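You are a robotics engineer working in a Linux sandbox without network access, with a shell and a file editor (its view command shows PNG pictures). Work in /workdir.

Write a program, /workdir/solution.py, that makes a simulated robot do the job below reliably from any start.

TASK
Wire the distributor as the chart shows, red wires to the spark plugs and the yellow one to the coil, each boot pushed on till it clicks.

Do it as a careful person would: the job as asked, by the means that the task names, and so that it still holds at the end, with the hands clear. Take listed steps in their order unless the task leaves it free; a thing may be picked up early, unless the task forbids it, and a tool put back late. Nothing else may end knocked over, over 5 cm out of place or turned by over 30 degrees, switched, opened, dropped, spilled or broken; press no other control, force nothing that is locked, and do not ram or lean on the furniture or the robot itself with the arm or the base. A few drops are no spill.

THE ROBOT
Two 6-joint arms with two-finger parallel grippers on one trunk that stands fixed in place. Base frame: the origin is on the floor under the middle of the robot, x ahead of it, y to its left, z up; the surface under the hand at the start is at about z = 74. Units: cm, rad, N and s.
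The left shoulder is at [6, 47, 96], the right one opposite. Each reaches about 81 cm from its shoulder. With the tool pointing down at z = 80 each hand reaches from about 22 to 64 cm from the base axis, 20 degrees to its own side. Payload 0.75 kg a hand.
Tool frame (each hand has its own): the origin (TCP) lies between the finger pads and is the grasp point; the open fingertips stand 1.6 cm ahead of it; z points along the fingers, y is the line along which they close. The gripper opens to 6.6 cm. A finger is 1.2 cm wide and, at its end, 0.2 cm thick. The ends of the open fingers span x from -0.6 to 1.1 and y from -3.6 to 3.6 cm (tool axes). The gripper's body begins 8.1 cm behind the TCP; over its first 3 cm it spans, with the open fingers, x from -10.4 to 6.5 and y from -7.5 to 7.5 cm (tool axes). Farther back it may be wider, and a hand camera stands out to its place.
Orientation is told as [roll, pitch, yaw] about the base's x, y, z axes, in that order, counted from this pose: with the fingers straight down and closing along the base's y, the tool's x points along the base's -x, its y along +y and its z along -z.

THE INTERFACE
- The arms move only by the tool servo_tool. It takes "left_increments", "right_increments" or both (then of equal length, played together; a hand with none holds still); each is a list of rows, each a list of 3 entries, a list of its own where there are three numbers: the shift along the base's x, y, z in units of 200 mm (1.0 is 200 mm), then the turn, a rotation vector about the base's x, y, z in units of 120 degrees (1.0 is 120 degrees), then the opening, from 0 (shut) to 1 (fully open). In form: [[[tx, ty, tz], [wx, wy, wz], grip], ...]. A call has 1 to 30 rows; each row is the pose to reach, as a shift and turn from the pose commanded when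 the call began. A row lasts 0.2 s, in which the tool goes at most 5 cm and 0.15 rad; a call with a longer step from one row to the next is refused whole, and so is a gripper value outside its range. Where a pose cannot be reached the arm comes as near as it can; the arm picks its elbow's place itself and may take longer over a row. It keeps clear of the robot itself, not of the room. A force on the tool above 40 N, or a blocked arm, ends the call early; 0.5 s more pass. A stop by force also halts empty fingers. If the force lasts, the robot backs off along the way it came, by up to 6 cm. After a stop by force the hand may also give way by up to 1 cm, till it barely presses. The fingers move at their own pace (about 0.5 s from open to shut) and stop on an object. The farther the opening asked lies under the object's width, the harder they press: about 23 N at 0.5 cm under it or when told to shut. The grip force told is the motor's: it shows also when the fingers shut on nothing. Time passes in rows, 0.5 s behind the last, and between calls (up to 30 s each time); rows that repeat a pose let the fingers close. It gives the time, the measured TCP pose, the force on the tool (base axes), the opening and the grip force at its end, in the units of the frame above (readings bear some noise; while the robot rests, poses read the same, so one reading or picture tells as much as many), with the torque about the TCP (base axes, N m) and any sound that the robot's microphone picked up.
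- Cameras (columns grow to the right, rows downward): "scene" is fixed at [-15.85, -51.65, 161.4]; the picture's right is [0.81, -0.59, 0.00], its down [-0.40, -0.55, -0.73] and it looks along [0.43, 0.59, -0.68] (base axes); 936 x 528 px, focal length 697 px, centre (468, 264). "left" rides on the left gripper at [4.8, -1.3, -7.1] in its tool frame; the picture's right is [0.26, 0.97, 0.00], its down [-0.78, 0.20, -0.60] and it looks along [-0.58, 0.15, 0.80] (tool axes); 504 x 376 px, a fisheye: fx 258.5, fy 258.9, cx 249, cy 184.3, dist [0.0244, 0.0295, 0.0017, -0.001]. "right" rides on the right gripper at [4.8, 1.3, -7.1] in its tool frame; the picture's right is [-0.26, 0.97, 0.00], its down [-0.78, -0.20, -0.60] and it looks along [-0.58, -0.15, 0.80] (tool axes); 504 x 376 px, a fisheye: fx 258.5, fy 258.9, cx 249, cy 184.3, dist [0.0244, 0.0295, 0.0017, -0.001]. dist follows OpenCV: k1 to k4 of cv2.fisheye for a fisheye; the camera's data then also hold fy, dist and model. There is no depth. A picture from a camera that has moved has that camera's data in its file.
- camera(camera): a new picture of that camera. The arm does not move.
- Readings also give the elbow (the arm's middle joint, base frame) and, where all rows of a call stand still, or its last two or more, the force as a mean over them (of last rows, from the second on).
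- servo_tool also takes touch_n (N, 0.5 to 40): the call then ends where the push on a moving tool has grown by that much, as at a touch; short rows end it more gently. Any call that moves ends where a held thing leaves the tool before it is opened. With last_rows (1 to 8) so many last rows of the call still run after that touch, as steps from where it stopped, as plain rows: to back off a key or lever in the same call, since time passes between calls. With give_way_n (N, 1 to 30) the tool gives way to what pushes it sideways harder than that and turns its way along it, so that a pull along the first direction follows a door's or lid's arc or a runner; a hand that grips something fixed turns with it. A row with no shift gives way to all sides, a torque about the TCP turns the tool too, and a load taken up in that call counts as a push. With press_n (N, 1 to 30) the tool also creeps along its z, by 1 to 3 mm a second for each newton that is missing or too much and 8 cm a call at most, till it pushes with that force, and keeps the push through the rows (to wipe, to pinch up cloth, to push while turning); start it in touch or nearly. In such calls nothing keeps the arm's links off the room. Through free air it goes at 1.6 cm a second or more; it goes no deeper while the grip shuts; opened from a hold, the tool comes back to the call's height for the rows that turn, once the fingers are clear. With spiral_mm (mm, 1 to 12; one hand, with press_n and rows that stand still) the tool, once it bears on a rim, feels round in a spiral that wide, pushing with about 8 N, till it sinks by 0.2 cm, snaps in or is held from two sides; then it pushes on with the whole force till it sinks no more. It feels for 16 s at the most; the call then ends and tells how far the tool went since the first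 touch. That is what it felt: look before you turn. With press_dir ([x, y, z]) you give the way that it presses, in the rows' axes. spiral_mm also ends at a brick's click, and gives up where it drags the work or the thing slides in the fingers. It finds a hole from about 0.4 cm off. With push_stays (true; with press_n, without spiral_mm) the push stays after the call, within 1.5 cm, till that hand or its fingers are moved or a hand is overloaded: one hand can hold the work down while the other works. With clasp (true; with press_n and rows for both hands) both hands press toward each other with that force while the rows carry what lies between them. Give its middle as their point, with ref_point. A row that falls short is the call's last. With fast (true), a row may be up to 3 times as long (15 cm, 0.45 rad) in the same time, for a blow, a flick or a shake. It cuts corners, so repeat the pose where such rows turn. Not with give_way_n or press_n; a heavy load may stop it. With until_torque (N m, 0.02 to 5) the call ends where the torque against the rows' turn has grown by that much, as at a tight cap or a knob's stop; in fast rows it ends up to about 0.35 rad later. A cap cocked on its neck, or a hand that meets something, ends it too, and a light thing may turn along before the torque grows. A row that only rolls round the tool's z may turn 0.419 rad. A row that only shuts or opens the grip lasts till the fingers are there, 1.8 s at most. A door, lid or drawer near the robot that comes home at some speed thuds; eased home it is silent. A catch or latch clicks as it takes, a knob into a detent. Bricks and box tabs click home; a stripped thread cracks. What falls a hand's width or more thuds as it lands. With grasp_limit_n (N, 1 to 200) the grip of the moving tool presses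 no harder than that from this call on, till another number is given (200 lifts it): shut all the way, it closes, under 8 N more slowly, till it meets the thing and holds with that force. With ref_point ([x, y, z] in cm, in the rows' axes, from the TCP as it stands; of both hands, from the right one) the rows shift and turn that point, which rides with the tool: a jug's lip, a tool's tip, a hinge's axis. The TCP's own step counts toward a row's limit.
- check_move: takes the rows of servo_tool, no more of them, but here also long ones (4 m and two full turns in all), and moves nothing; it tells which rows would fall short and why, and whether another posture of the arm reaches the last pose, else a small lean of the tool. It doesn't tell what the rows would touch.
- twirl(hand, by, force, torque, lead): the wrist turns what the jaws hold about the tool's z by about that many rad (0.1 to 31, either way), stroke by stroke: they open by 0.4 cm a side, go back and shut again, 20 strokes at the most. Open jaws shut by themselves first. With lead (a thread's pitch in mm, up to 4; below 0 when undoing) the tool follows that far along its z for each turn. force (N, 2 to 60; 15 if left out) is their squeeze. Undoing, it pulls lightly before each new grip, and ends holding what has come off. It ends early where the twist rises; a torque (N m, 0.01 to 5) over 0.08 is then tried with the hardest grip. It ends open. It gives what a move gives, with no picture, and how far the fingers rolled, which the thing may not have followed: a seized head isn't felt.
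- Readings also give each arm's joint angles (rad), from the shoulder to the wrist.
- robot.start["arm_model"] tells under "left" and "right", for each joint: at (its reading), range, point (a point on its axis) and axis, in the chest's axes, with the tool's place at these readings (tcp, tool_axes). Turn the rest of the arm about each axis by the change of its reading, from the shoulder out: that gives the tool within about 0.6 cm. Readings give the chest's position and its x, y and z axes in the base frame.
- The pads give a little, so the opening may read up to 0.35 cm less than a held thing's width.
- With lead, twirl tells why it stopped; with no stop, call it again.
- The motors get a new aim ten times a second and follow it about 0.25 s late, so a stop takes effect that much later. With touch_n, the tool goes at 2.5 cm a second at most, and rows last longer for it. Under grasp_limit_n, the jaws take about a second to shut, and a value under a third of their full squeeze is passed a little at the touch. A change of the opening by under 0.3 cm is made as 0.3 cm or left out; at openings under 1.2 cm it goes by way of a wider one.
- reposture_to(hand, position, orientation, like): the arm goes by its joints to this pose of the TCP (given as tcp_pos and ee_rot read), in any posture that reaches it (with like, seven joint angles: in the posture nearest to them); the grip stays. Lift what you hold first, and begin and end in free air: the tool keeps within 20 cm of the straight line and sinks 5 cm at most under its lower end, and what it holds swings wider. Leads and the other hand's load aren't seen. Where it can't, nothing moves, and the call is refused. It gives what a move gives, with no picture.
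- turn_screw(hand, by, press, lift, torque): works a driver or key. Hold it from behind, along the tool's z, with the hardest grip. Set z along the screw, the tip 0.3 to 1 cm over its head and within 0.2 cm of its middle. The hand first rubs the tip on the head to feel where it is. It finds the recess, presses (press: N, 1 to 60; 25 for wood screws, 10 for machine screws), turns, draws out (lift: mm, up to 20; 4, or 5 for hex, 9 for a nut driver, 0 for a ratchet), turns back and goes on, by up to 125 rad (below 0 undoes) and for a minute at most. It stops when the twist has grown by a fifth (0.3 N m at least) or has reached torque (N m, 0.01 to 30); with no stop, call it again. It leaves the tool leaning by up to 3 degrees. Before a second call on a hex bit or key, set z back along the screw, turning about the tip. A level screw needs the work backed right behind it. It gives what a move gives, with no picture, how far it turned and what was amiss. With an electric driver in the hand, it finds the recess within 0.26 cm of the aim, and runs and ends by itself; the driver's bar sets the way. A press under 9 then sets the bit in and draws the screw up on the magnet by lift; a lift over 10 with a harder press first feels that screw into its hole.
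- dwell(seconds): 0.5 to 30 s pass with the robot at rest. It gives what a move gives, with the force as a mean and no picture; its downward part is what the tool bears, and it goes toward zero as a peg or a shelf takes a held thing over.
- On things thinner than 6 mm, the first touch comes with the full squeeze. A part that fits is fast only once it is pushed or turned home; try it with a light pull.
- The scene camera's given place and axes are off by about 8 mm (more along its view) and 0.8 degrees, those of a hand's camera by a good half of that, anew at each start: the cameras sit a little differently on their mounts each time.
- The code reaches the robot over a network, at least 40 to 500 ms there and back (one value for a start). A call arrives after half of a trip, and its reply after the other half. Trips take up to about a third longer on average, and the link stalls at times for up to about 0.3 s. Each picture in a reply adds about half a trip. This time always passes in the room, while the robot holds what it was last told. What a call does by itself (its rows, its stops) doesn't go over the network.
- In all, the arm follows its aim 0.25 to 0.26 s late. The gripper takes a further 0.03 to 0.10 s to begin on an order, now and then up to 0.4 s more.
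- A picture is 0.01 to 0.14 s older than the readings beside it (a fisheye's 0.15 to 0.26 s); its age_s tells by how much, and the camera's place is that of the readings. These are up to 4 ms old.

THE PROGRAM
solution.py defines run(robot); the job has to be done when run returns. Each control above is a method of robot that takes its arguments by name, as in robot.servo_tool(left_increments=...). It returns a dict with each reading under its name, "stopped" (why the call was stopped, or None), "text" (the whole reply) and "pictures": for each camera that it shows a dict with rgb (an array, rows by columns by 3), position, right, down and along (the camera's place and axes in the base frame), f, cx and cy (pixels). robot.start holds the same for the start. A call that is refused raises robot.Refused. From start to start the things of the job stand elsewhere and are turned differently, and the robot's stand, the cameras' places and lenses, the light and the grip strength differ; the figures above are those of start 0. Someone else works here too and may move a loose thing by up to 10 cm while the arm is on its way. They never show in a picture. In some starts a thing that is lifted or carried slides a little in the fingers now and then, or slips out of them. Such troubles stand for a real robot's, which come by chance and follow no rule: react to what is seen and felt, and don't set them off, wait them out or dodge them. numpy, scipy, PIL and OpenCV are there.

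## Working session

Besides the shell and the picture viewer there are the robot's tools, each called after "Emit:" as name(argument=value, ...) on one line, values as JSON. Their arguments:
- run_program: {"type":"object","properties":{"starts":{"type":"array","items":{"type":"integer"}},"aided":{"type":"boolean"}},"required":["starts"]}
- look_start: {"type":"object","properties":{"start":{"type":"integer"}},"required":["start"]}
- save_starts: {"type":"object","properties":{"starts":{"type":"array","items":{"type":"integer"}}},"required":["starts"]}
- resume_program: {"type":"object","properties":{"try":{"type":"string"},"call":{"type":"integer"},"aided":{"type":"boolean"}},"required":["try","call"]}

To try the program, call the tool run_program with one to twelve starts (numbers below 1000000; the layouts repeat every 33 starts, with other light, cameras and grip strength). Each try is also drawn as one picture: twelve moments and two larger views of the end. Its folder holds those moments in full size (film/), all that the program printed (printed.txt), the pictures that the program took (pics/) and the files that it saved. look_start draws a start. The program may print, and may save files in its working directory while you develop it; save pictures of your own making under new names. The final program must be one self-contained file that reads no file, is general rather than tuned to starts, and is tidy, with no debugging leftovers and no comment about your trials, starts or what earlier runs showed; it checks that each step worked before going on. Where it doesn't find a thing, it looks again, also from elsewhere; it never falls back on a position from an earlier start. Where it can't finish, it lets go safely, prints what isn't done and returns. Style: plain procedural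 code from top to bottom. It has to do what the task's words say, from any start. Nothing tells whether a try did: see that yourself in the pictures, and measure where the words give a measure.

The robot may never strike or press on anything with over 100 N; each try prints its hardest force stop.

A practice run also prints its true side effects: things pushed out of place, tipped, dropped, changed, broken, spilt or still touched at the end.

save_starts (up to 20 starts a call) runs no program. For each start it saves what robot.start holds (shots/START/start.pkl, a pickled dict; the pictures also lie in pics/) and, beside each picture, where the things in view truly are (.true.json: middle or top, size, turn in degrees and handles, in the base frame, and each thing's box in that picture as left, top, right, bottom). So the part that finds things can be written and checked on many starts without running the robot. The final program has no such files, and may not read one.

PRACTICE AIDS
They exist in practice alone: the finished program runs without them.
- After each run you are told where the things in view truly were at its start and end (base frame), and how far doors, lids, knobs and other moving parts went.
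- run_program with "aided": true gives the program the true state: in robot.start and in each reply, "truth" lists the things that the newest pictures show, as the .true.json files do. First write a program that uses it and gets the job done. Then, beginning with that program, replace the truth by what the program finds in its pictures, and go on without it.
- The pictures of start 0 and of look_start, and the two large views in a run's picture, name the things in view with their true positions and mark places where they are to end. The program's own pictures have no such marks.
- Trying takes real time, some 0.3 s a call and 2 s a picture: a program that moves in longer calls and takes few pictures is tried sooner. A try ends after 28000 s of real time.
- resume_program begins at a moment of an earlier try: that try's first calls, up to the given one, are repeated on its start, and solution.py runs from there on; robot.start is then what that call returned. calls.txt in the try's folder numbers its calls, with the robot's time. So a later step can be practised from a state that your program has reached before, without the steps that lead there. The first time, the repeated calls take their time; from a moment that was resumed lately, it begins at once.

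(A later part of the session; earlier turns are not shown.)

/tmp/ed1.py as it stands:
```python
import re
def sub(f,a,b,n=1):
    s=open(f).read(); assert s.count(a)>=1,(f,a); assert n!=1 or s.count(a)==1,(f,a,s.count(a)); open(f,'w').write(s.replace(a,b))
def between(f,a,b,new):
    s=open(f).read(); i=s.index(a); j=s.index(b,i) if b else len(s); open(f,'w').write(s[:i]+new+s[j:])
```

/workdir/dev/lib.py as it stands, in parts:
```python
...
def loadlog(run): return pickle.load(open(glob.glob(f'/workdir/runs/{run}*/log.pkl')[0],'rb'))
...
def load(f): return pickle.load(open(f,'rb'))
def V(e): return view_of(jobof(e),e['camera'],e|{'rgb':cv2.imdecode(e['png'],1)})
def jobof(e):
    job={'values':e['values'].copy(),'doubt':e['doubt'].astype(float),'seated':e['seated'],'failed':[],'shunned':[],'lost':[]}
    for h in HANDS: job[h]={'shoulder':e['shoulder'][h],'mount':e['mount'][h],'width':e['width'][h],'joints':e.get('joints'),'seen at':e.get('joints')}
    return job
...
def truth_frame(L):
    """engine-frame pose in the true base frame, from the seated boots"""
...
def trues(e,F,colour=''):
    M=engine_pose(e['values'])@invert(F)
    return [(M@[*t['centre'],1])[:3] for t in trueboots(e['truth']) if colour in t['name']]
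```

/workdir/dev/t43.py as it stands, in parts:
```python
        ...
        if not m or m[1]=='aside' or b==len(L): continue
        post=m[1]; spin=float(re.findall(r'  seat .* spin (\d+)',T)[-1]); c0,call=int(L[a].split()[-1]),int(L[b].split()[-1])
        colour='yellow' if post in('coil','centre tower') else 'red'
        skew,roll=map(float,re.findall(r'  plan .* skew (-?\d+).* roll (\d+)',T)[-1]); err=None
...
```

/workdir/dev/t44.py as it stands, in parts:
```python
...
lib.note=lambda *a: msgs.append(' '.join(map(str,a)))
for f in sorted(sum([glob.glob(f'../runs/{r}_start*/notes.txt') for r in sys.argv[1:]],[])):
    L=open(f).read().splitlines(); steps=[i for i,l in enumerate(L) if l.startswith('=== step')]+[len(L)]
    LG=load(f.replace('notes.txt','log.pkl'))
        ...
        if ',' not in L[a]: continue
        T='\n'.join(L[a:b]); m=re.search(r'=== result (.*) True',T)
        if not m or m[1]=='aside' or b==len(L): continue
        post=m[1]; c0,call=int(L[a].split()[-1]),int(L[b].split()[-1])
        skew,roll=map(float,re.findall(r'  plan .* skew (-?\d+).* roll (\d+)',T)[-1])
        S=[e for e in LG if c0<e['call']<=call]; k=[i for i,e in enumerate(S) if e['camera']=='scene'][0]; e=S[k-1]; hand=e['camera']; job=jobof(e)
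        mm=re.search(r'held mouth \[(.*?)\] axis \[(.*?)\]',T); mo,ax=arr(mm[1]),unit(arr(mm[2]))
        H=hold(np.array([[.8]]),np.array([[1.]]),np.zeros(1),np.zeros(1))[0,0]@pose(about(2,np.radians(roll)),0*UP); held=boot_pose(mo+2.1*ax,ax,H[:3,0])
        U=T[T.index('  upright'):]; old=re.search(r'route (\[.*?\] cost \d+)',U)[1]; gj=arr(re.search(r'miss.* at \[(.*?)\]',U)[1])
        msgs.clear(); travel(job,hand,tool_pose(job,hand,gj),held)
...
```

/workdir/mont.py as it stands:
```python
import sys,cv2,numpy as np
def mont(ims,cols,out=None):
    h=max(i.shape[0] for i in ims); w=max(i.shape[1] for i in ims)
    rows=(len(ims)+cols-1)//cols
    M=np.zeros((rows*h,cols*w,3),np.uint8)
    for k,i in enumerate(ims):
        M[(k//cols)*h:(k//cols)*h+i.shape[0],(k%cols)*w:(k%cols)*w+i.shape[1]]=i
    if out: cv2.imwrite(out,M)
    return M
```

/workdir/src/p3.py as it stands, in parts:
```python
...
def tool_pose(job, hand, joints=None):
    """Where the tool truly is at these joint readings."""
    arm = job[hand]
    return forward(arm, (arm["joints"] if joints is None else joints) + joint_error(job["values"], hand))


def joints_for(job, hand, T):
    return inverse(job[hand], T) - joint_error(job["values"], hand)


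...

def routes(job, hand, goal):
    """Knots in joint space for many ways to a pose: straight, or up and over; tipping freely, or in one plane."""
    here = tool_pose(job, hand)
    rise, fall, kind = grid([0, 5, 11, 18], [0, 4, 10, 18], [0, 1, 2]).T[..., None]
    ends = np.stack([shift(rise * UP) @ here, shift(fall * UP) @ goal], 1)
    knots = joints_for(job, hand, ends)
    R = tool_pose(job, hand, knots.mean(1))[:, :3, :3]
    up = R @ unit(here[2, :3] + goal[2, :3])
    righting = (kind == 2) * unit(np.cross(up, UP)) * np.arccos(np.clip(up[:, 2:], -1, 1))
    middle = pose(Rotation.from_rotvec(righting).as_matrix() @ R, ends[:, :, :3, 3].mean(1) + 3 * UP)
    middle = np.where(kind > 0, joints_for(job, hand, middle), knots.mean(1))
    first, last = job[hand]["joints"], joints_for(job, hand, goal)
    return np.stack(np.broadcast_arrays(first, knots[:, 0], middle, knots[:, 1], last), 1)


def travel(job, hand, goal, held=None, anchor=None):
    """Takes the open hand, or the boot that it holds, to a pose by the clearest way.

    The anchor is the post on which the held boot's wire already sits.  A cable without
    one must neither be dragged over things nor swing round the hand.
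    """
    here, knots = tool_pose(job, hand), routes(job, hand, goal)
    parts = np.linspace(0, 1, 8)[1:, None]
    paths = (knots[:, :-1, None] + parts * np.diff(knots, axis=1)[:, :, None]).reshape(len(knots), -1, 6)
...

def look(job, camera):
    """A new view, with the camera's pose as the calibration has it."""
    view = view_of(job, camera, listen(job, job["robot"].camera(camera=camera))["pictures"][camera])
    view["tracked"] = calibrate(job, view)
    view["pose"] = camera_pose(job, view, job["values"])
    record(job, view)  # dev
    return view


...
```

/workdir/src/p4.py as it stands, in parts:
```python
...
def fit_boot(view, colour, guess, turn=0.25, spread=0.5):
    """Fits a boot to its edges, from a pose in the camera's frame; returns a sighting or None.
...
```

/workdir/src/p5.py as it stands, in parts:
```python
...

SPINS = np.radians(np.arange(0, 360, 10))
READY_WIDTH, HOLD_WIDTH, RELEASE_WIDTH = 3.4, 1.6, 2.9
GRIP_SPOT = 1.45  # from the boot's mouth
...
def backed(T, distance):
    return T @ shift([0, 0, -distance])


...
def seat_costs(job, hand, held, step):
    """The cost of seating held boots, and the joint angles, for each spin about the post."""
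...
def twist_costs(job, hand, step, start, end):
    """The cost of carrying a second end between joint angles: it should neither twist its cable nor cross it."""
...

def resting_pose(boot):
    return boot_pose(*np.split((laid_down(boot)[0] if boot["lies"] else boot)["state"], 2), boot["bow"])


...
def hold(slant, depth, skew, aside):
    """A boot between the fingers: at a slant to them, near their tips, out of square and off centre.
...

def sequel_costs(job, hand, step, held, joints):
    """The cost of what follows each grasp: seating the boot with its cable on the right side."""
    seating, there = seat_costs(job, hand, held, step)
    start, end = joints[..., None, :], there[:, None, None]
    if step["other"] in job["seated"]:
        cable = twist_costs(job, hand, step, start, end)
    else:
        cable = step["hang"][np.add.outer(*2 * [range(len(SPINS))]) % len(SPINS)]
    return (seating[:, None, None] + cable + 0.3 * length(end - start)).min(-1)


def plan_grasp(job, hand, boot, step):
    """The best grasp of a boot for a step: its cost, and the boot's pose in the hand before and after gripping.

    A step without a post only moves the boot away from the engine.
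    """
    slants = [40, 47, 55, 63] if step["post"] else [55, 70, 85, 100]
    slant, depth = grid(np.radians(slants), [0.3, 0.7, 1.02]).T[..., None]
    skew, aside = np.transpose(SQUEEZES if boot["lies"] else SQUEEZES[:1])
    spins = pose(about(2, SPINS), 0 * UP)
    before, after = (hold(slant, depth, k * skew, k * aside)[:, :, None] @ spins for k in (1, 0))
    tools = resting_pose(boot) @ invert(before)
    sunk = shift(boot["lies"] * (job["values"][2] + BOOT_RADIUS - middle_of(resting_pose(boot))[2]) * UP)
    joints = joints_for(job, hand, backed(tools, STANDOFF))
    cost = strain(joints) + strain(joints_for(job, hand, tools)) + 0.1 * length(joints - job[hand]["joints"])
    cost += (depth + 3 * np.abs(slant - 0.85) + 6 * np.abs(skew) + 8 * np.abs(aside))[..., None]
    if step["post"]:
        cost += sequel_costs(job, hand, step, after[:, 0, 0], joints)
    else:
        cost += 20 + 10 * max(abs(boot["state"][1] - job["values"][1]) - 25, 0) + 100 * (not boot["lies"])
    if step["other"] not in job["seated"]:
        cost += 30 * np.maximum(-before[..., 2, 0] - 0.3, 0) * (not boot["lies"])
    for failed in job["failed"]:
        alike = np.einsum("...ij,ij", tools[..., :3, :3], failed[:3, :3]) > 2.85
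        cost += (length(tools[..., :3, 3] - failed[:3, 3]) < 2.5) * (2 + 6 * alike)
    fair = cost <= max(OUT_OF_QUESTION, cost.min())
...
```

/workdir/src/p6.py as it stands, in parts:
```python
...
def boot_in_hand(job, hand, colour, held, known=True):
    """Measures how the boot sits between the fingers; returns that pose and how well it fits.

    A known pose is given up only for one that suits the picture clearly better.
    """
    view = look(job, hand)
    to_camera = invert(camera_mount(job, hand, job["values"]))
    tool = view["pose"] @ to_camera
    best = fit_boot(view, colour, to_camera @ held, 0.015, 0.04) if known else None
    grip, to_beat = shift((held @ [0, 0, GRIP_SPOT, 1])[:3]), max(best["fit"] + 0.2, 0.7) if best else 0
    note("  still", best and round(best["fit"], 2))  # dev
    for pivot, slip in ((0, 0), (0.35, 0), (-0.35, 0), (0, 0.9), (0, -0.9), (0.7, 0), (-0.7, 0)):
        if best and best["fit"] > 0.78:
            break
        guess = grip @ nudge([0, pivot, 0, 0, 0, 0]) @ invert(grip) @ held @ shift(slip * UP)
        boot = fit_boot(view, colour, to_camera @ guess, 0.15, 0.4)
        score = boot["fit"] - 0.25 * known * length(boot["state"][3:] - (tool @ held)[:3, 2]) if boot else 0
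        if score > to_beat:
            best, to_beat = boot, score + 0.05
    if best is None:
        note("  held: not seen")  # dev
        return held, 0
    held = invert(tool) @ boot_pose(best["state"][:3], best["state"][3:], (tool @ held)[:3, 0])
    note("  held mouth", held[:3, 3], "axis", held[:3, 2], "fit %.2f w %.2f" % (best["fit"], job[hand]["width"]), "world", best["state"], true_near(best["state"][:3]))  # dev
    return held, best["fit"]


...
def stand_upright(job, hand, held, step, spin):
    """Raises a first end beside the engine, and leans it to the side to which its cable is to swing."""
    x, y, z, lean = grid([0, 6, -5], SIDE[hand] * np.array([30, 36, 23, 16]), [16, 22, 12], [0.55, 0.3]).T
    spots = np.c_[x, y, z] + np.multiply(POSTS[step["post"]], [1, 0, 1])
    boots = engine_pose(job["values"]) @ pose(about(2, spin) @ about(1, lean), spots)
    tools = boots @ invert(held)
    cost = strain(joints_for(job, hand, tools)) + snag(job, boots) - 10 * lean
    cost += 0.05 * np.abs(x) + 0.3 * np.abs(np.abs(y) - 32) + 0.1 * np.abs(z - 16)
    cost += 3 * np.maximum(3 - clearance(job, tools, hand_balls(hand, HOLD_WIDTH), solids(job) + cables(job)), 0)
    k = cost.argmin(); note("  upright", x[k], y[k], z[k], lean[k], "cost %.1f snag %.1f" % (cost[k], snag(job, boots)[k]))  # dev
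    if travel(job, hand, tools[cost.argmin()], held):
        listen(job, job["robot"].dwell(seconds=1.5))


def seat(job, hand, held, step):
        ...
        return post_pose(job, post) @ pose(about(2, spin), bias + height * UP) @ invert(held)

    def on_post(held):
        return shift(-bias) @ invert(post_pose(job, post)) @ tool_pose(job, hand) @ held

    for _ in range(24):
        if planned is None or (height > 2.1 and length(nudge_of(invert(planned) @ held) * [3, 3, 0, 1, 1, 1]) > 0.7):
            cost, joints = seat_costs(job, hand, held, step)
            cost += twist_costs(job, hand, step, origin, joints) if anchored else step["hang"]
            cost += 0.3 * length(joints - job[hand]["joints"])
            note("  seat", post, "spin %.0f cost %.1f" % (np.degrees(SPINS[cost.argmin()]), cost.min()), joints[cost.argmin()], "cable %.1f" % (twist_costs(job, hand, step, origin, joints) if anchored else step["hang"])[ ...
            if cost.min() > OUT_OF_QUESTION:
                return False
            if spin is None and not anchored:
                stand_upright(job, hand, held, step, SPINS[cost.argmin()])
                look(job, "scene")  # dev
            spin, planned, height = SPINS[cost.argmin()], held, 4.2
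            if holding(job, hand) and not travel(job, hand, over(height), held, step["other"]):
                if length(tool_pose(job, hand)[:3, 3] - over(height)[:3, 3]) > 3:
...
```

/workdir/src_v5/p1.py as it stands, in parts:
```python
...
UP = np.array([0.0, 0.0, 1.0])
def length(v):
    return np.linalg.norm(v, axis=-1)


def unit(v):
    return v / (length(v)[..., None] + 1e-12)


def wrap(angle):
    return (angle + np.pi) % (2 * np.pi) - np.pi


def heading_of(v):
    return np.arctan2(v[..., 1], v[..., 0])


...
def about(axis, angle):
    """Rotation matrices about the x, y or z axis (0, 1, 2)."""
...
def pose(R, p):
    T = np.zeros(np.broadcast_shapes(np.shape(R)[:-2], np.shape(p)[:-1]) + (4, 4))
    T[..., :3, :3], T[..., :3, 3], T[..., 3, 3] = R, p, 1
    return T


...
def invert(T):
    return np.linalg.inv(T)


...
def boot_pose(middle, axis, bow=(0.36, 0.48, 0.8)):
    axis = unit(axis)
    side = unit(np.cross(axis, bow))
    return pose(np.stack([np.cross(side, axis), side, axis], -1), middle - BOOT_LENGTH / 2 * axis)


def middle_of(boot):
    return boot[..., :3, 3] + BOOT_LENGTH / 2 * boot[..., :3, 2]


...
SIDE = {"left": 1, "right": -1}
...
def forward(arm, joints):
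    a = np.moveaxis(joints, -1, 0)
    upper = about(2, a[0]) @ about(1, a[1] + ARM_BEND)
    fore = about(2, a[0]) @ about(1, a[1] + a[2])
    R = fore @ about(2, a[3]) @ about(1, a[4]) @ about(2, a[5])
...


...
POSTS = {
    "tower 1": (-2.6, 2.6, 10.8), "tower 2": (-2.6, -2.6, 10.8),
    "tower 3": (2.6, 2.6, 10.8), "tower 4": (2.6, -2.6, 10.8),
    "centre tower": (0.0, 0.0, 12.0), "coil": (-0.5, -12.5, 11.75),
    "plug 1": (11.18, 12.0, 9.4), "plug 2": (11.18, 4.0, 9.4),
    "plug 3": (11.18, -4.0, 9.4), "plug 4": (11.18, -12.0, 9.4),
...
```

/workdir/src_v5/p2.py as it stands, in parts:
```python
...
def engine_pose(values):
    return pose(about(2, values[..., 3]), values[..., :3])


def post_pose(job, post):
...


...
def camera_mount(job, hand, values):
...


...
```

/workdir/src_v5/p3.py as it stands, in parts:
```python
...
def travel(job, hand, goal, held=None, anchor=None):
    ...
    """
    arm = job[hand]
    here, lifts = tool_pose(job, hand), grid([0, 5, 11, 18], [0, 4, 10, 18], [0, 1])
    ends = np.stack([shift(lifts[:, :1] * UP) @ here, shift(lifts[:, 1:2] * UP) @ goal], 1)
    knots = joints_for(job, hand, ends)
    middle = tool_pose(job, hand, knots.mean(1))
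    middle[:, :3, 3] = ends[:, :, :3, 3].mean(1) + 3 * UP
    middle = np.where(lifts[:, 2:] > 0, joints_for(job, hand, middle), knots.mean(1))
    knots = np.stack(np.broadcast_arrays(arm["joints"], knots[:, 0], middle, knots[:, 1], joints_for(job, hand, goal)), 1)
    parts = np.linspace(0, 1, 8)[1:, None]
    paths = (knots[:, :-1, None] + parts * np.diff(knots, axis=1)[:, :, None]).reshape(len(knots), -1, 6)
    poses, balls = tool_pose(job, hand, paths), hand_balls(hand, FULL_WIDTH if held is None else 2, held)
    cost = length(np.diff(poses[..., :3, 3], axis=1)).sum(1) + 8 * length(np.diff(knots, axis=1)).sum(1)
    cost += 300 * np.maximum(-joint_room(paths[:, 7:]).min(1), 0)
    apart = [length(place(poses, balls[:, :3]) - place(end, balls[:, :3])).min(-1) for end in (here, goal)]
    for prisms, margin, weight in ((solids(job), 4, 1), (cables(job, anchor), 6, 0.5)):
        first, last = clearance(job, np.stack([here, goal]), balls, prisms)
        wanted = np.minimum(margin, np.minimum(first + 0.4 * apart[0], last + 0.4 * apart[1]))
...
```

```bash
cd /workdir/dev; cat > t45.py <<'E'
from lib import *
import re
def arr(s): return np.array(s.replace(',',' ').split(),float)
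out=[]
for f in sorted(sum([glob.glob(f'../runs/{r}_start*/notes.txt') for r in sys.argv[1:]],[])):
    L=open(f).read().splitlines(); steps=[i for i,l in enumerate(L) if l.startswith('=== step')]+[len(L)]
    LG=load(f.replace('notes.txt','log.pkl')); F=truth_frame(LG)
    for n,(a,b) in enumerate(zip(steps,steps[1:])):
        if ',' not in L[a]: continue
        T='\n'.join(L[a:b]); m=re.search(r'=== result (.*) True',T)
        if not m or m[1]=='aside' or b==len(L): continue
        post=m[1]; c0,call=int(L[a].split()[-1]),int(L[b].split()[-1]); spin=float(re.findall(r'  seat .* spin (\d+)',T)[-1])
        colour='yellow' if post in('coil','centre tower') else 'red'; err=None
        for e in LG:
            if e['call']<call or not e['truth']: continue
            posts=np.array([middle_of(post_pose(e,p)) for p in e['seated']])
            C=[c for c in trues(e,F,colour) if length(posts-c).min()>1 and c[2]>75.6]
            if C: err=round(np.degrees(wrap(heading_of(C[0]-post_pose(e,post)[:3,3])-np.radians(spin)))); break
        skew,roll=map(float,re.findall(r'  plan .* skew (-?\d+).* roll (\d+)',T)[-1])
        S=[e for e in LG if c0<e['call']<=call]; k=[i for i,e in enumerate(S) if e['camera']=='scene'][0]; e=S[k-1]; hand=e['camera']; job=jobof(e)
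        mm=re.search(r'held mouth \[(.*?)\] axis \[(.*?)\]',T); mo,ax=arr(mm[1]),unit(arr(mm[2]))
        H=hold(np.array([[.8]]),np.array([[1.]]),np.zeros(1),np.zeros(1))[0,0]@pose(about(2,np.radians(roll)),0*UP); held=boot_pose(mo+2.1*ax,ax,H[:3,0])
        U=T[T.index('  upright'):]; gj=arr(re.search(r'miss.* at \[(.*?)\]',U)[1]); sj=arr(re.search(r'  seat .*? \[(.*?)\]',T)[1])
        j0=joints_for(job,hand,backed(tool_pose(job,hand),6))
        v=[(forward(job[hand],j0+t*(j-j0))@held)[2,0] for j,t in((gj,.45),(sj,.45),(sj,.6))]
        out.append((v,err,f.split('/')[2],post,roll,spin))
out.sort(key=lambda r:-r[0][1])
for r in out[:22]: print(np.array(r[0]),*r[1:])
E
python t45.py 023 025
```

```text
[0.73 0.68 0.7 ] -140 023_start18 plug 2 290.0 180.0
[0.65 0.57 0.63] 106 025_start27 plug 1 290.0 190.0
[0.56 0.54 0.55] 88 023_start10 plug 1 290.0 180.0
[0.53 0.49 0.57] 32 023_start8 plug 3 290.0 200.0
[0.09 0.4  0.44] -3 023_start3 tower 2 70.0 80.0
[-0.02  0.39  0.43] -11 025_start20 tower 1 70.0 80.0
[0.02 0.37 0.41] -3 023_start3 tower 1 70.0 80.0
[0.22 0.36 0.43] 5 023_start3 plug 3 70.0 120.0
[0.2  0.35 0.39] -8 023_start13 centre tower 290.0 270.0
[-0.26  0.35  0.39] 5 025_start26 tower 1 70.0 80.0
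[-0.45  0.35  0.38] -1 025_start25 tower 1 70.0 80.0
[0.08 0.34 0.4 ] -17 023_start6 tower 1 70.0 80.0
[0.17 0.34 0.41] 6 023_start14 tower 2 70.0 90.0
[0.4  0.34 0.46] 9 023_start12 centre tower 290.0 280.0
[0.03 0.32 0.37] 0 025_start21 tower 1 70.0 80.0
[-0.38  0.32  0.37] 3 025_start19 tower 1 70.0 80.0
[-0.17  0.32  0.37] 3 025_start51 tower 2 70.0 80.0
[0.07 0.31 0.37] 8 023_start8 tower 1 70.0 90.0
[-0.06  0.31  0.38] 12 025_start43 tower 1 70.0 80.0
[0.11 0.31 0.39] 3 023_start6 tower 2 70.0 90.0
[-0.26  0.31  0.35] 11 025_start26 tower 2 70.0 80.0
[0.   0.31 0.36] 11 023_start14 tower 1 70.0 80.0
```

```bash
cd /workdir; python - <<'E'
exec(open('/tmp/ed1.py').read())
old=open('src_v5/p3.py').read()
trav=old[old.index('def travel('):old.index('def look(')]
trav=trav.replace('''    knots = np.stack(np.broadcast_arrays(arm["joints"], knots[:, 0], middle, knots[:, 1], joints_for(job, hand, goal)), 1)
''','''    knots = [arm["joints"], knots[:, 0], middle, knots[:, 1], joints_for(job, hand, goal)]
    knots = np.stack(np.broadcast_arrays(*knots), 1)
''')
between('src/p3.py','def routes(','def look(',trav)
f='src/p5.py'
sub(f,'''def resting_pose(''','''def raised(job, post, spin, spot, lean):
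    """A first end in the air beside the engine, leaning to the side to which its cable is to fall."""
    return engine_pose(job["values"]) @ pose(about(2, spin) @ about(1, lean), spot + np.multiply(POSTS[post], [1, 0, 1]))


def swing_costs(job, hand, step, held, start, spins):
    """The cost of raising a first end to these spins: tipped the wrong way, its cable falls round the hand."""
    boots = raised(job, step["post"], SPINS[spins], np.array([0, 30 * SIDE[hand], 16]), 0.55)
    midway = forward(job[hand], 0.55 * start + 0.45 * joints_for(job, hand, boots @ invert(held)))
    return step["hang"][spins] + 60 * np.maximum((midway[..., 2, :3] * held[..., :3, 0]).sum(-1) - 0.25, 0)


def resting_pose(''')
between(f,'def sequel_costs(','def plan_grasp(','''def sequel_costs(job, hand, step, helds, joints):
    """The cost of what follows each grasp: seating the boot with its cable on the right side."""
    seating, there = seat_costs(job, hand, helds[:, 0, 0], step)
    start, end = joints[..., None, :], there[:, None, None]
    if step["other"] in job["seated"]:
        cable = twist_costs(job, hand, step, start, end)
    else:
        cable = swing_costs(job, hand, step, helds[:, :1, :, None], start, np.add.outer(EACH, EACH) % len(EACH))
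    return (seating[:, None, None] + cable + 0.3 * length(end - start)).min(-1)


''')
sub(f,'sequel_costs(job, hand, step, after[:, 0, 0], joints)','sequel_costs(job, hand, step, after, joints)')
sub(f,'''SPINS = np.radians(np.arange(0, 360, 10))
''','''EACH = np.arange(36)
SPINS = np.radians(10 * EACH)
''')
f='src/p6.py'
sub(f,'''    spots = np.c_[x, y, z] + np.multiply(POSTS[step["post"]], [1, 0, 1])
    boots = engine_pose(job["values"]) @ pose(about(2, spin) @ about(1, lean), spots)
''','''    boots = raised(job, step["post"], spin, np.c_[x, y, z], lean)
''')
sub(f,'''            cost += twist_costs(job, hand, step, origin, joints) if anchored else step["hang"]
''','''            cost += (twist_costs(job, hand, step, origin, joints) if anchored
                     else swing_costs(job, hand, step, held, origin, EACH))
''')
sub(f,'''(twist_costs(job, hand, step, origin, joints) if anchored else step["hang"])[cost.argmin()]''','''(twist_costs(job, hand, step, origin, joints) if anchored else swing_costs(job, hand, step, held, origin, EACH))[cost.argmin()]''')
E
cat dev/t21.py
```

```text
from lib import *
L=pickle.load(open('lay.pkl','rb'))
QUIET[0]=True
blank={'pose':pose(np.diag([1,-1,-1.]),[0,0,200]),'f':10,'cx':5,'cy':5,'red':np.zeros((10,10),np.float32),'yellow':np.zeros((10,10),np.float32)}
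base=fake(0)
def first(job,s,ws,wi):
    B=L[s][1]; e=L[s][0]; cs=[]
    job['seated']={p:0. for _,t,n,_ in WIRES[:wi] for p in (t,n)}
    steps=next_steps(job,WIRES[wi])
    for w in ws:
      a,b=np.r_[B[2*w][1],74.9],np.r_[B[2*w+1][1],74.9]; ax=unit(b-a)
      left=a[1]>e[1]; bow=np.cross(UP,ax)*(1 if left or (w==4 and s in(12,23)) else -1)-.32*UP; hand='left' if left else 'right'
      for nm,c,d in (('n',a,ax),('f',b,-ax)):
        for step in steps:
          boot={'state':np.r_[c,d],'doubt':np.eye(6)*.01,'bow':bow,'view':blank,'colour':step['colour'],'lies':True}
          cost,bef,aft=plan_grasp(job,hand,boot,step)
          k=(seat_costs(job,hand,aft,step)[0]+step['hang']).argmin()
          cs.append((cost,nm+step['post'][0].upper(),np.degrees(wrap(SPINS[k])),step['hang'][k]))
    return min(cs)
for s in eval(sys.argv[1]):
    t=time.time()
    job=dict(base,failed=[]); e=L[s][0]; job['values']=0*DOUBT; job['values'][:4]=e[0],e[1],74,e[2]
    print('%2d (%2.0f,%2.0f)'%(s,e[0],e[1]),' | '.join('%2.0f %s%4.0f h%.0f'%first(job,s,ws,wi) for wi,ws in enumerate(([1,2],[3],[4],[1],[0]))),'%.0fs'%(time.time()-t),flush=True)
```

```bash
cd /workdir/dev; sed -i "s/k=(seat_costs(job,hand,aft,step)\[0\]+step\['hang'\]).argmin()/k=(seat_costs(job,hand,aft,step)[0]+swing_costs(job,hand,step,aft,joints_for(job,hand,backed(resting_pose(boot)@invert(bef),6)),EACH)).argmin()/" t21.py; (OMP_NUM_THREADS=1 python t21.py "range(0,17)" > /tmp/o1 &  OMP_NUM_THREADS=1 python t21.py "range(17,33)" > /tmp/o2; wait); cat /tmp/o1 /tmp/o2
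```

```text
Still running in the background as job /tmp/bash_jobs.1000/b7077362d71b (pid 8163).
```

```bash
cat /tmp/o1 /tmp/o2; uptime
```

```text
 0 (30,14)  6 nP 120 h0 | 16 nT -60 h4 | 13 fC  90 h7 | 10 nT  80 h4 |  6 nT  80 h0 36s
 1 (29, 0) 15 nT -90 h8 | 15 nT -50 h5 |  5 nC -80 h0 | 10 nT  80 h4 | 16 nT  80 h0 39s
 2 (36,11) 10 nT-100 h2 | 19 nT -60 h4 |  8 fC 100 h4 |  8 nT  90 h4 |  7 nT  80 h2 37s
 3 (31,17)  6 nP 120 h0 | 18 nT -50 h10 | 12 fC  90 h7 | 10 nT  80 h4 |  6 nT  80 h0 37s
 4 (41,10)  8 fT-130 h4 | 20 nT -60 h5 | 10 fC 100 h3 |  5 nT  90 h1 |  5 nT  90 h1 34s
 5 (30, 9)  8 nP 110 h1 | 22 nT -50 h10 |  9 nC -70 h3 | 11 nT  80 h5 |  6 nT  80 h0 35s
 6 (37,10) 11 nT -90 h4 | 19 nT -60 h4 |  8 fC 100 h3 |  6 nT  90 h2 |  6 nT  80 h2 35s
 7 (32,17)  6 nP 120 h0 | 18 nT -50 h10 | 12 fC  90 h7 | 10 nT  80 h5 |  7 nT  80 h1 37s
 8 (42,11)  9 fT-130 h4 | 22 nT -60 h8 |  8 fC 110 h2 |  5 nT  90 h1 |  5 nT  90 h1 37s
 9 (41, 6)  9 fT-130 h4 | 15 fP 160 h5 |  7 fC 110 h2 |  5 nT  90 h1 |  5 nT  90 h1 40s
10 (38,12) 10 nP 110 h3 | 11 fP 160 h4 |  8 fC 100 h3 |  6 nT  90 h2 |  6 nT  80 h1 38s
11 (35,11) 10 nP 110 h3 | 19 nT -60 h4 |  9 fC 100 h4 |  8 nT  90 h4 |  6 nT  80 h2 36s
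12 (37, 4) 11 fP-160 h2 | 19 nT -60 h4 |  8 nC 100 h3 |  7 nT  90 h2 |  6 nT  80 h2 32s
13 (39,-1) 10 fP-160 h2 | 28 nT -60 h4 |  6 nC -90 h1 |  8 nT  80 h3 |  7 nT  80 h1 33s
14 (36,17)  6 nP 120 h1 | 10 fP 160 h4 |  8 fC 100 h3 |  7 nT  90 h2 |  6 nT  80 h2 35s
15 (41, 0)  8 fT-130 h3 | 28 nT -60 h4 |  6 nC -90 h1 |  5 nT  90 h1 |  5 nT  90 h1 34s
17 (34, 8) 11 nT-100 h4 | 19 nT -60 h4 | 12 fC 100 h4 |  9 nT  90 h4 |  6 nT  80 h2 36s
18 (32,11)  9 nP 110 h2 | 29 nT -60 h4 | 13 nC -70 h5 | 10 nT  80 h5 | 15 nT  80 h0 37s
19 (35,11) 10 nT-100 h3 | 18 nT -60 h4 |  9 fC 100 h4 |  9 nT  90 h5 |  7 nT  80 h3 36s
20 (36,11) 10 nP 110 h3 | 14 fP 160 h6 |  8 fC 100 h4 |  8 nT  90 h3 |  6 nT  80 h2 37s
21 (37,-2) 23 fT-100 h2 | 28 nT -60 h4 |  5 nC -90 h0 |  8 nT  80 h4 |  5 nT  80 h1 35s
22 (40, 7)  9 fT-130 h5 | 19 nT -60 h4 | 12 fC 100 h3 |  6 nT  90 h1 |  5 nT  90 h1 33s
23 (30, 5) 12 nT -90 h4 | 29 fP 130 h25 | 11 fC -80 h0 | 11 nT  80 h6 |  6 nT  80 h0 34s
24 (30,10)  8 nP 110 h1 | 18 nT -60 h4 |  9 nC -70 h3 | 10 nT  80 h4 |  6 nT  80 h0 38s
25 (34,17)  6 nP 120 h1 | 18 nT -50 h10 | 10 fC 100 h5 |  9 nT  90 h4 | 34 nT  80 h2 37s
26 (32,10)  9 nP 110 h2 | 18 nT -60 h4 | 11 nC -70 h3 | 10 nT  80 h5 |  6 nT  80 h1 38s
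27 (36, 9) 12 fP-160 h2 | 19 nT -60 h4 | 12 nC -70 h6 |  7 nT  90 h2 |  6 nT  80 h2 36s
28 (32,-1) 12 fT-100 h4 | 17 nT -50 h7 |  6 nC -90 h0 | 10 nT  80 h5 | 11 nT  80 h1 37s
29 (46, 0)  7 fT-130 h2 | 18 nT -60 h5 |  6 fC 130 h2 |  7 nT  80 h3 |  5 nT  90 h1 31s
30 (38,10) 11 fP-160 h1 | 18 nT -60 h4 |  8 fC 100 h3 |  6 nT  90 h2 |  6 nT  80 h2 31s
31 (42,-2)  7 fT-130 h2 | 21 nT -50 h10 |  6 nC -90 h1 |  7 nT  80 h3 |  5 nT  90 h1 33s
32 (34, 1) 16 nT -80 h10 | 13 fP 160 h6 |  5 nC -90 h0 | 15 nT  90 h4 | 10 nT  80 h2 36s
 19:27:31 up  5:06,  0 users,  load average: 1.72, 1.75, 1.51
```

```bash
cd /workdir/dev; cat > t46.py <<'E'
from lib import *
L=loadlog('025_start19')
for e in L:
    if e['call'] in (193,195,197,199,209,212,214):
        v=V(e); job=jobof(e); C=invert(camera_mount(job,'left',job['values'])); tool=v['pose']@C; o=[]
        for sl in (23,31,40,50):
            H=hold(np.radians([[sl]]),np.array([[.3]]),np.zeros(1),np.zeros(1))[0,0]
            s=fit_boot(v,'yellow',C@H,.15,.4)
            if s:
                h=invert(tool)@boot_pose(s['state'][:3],s['state'][3:]); o.append('%4.0f %s %.2f'%(np.degrees(np.arctan2(-h[0,2],-h[2,2])),h[[0,2],3],s['fit']))
        print(e['call'],' | '.join(o))
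E
python t46.py
```

```text
193   25 [1.05 1.03] 0.79 |   33 [1.1  1.08] 0.74 |   37 [1.07 1.27] 0.71 |   39 [1.1  1.23] 0.74
195   28 [1.06 1.15] 0.81 |   38 [1.09 1.26] 0.87 |   40 [1.08 1.34] 0.92 |   41 [1.09 1.34] 0.86
197   25 [0.85 1.57] 0.59 |   37 [1.08 1.32] 0.74 |   42 [1.09 1.37] 0.74 |   44 [1.08 1.45] 0.71
199   28 [1.02 1.28] 0.76 |   38 [1.07 1.38] 0.79 |   41 [1.06 1.46] 0.82 |   42 [1.08 1.43] 0.82
209   28 [0.95 1.33] 0.82 |   33 [1.01 1.29] 0.87 |   35 [1.03 1.29] 0.87 |   37 [1.05 1.28] 0.88
212   29 [1.03 1.18] 0.88 |   32 [1.05 1.2 ] 0.87 |   35 [1.02 1.34] 0.85 |   37 [1.05 1.31] 0.85
214   26 [0.97 1.29] 0.74 |   33 [1.   1.34] 0.71 |   36 [1.03 1.36] 0.75 |   38 [1.05 1.34] 0.74
```

```bash
cd /workdir; python - <<'E'
exec(open('/tmp/ed1.py').read())
sub('src/p6.py','boot["fit"] - 0.25 * known * length(','boot["fit"] - 0.3 * length(')
E
python build.py dev
```

```text
(no output)
```

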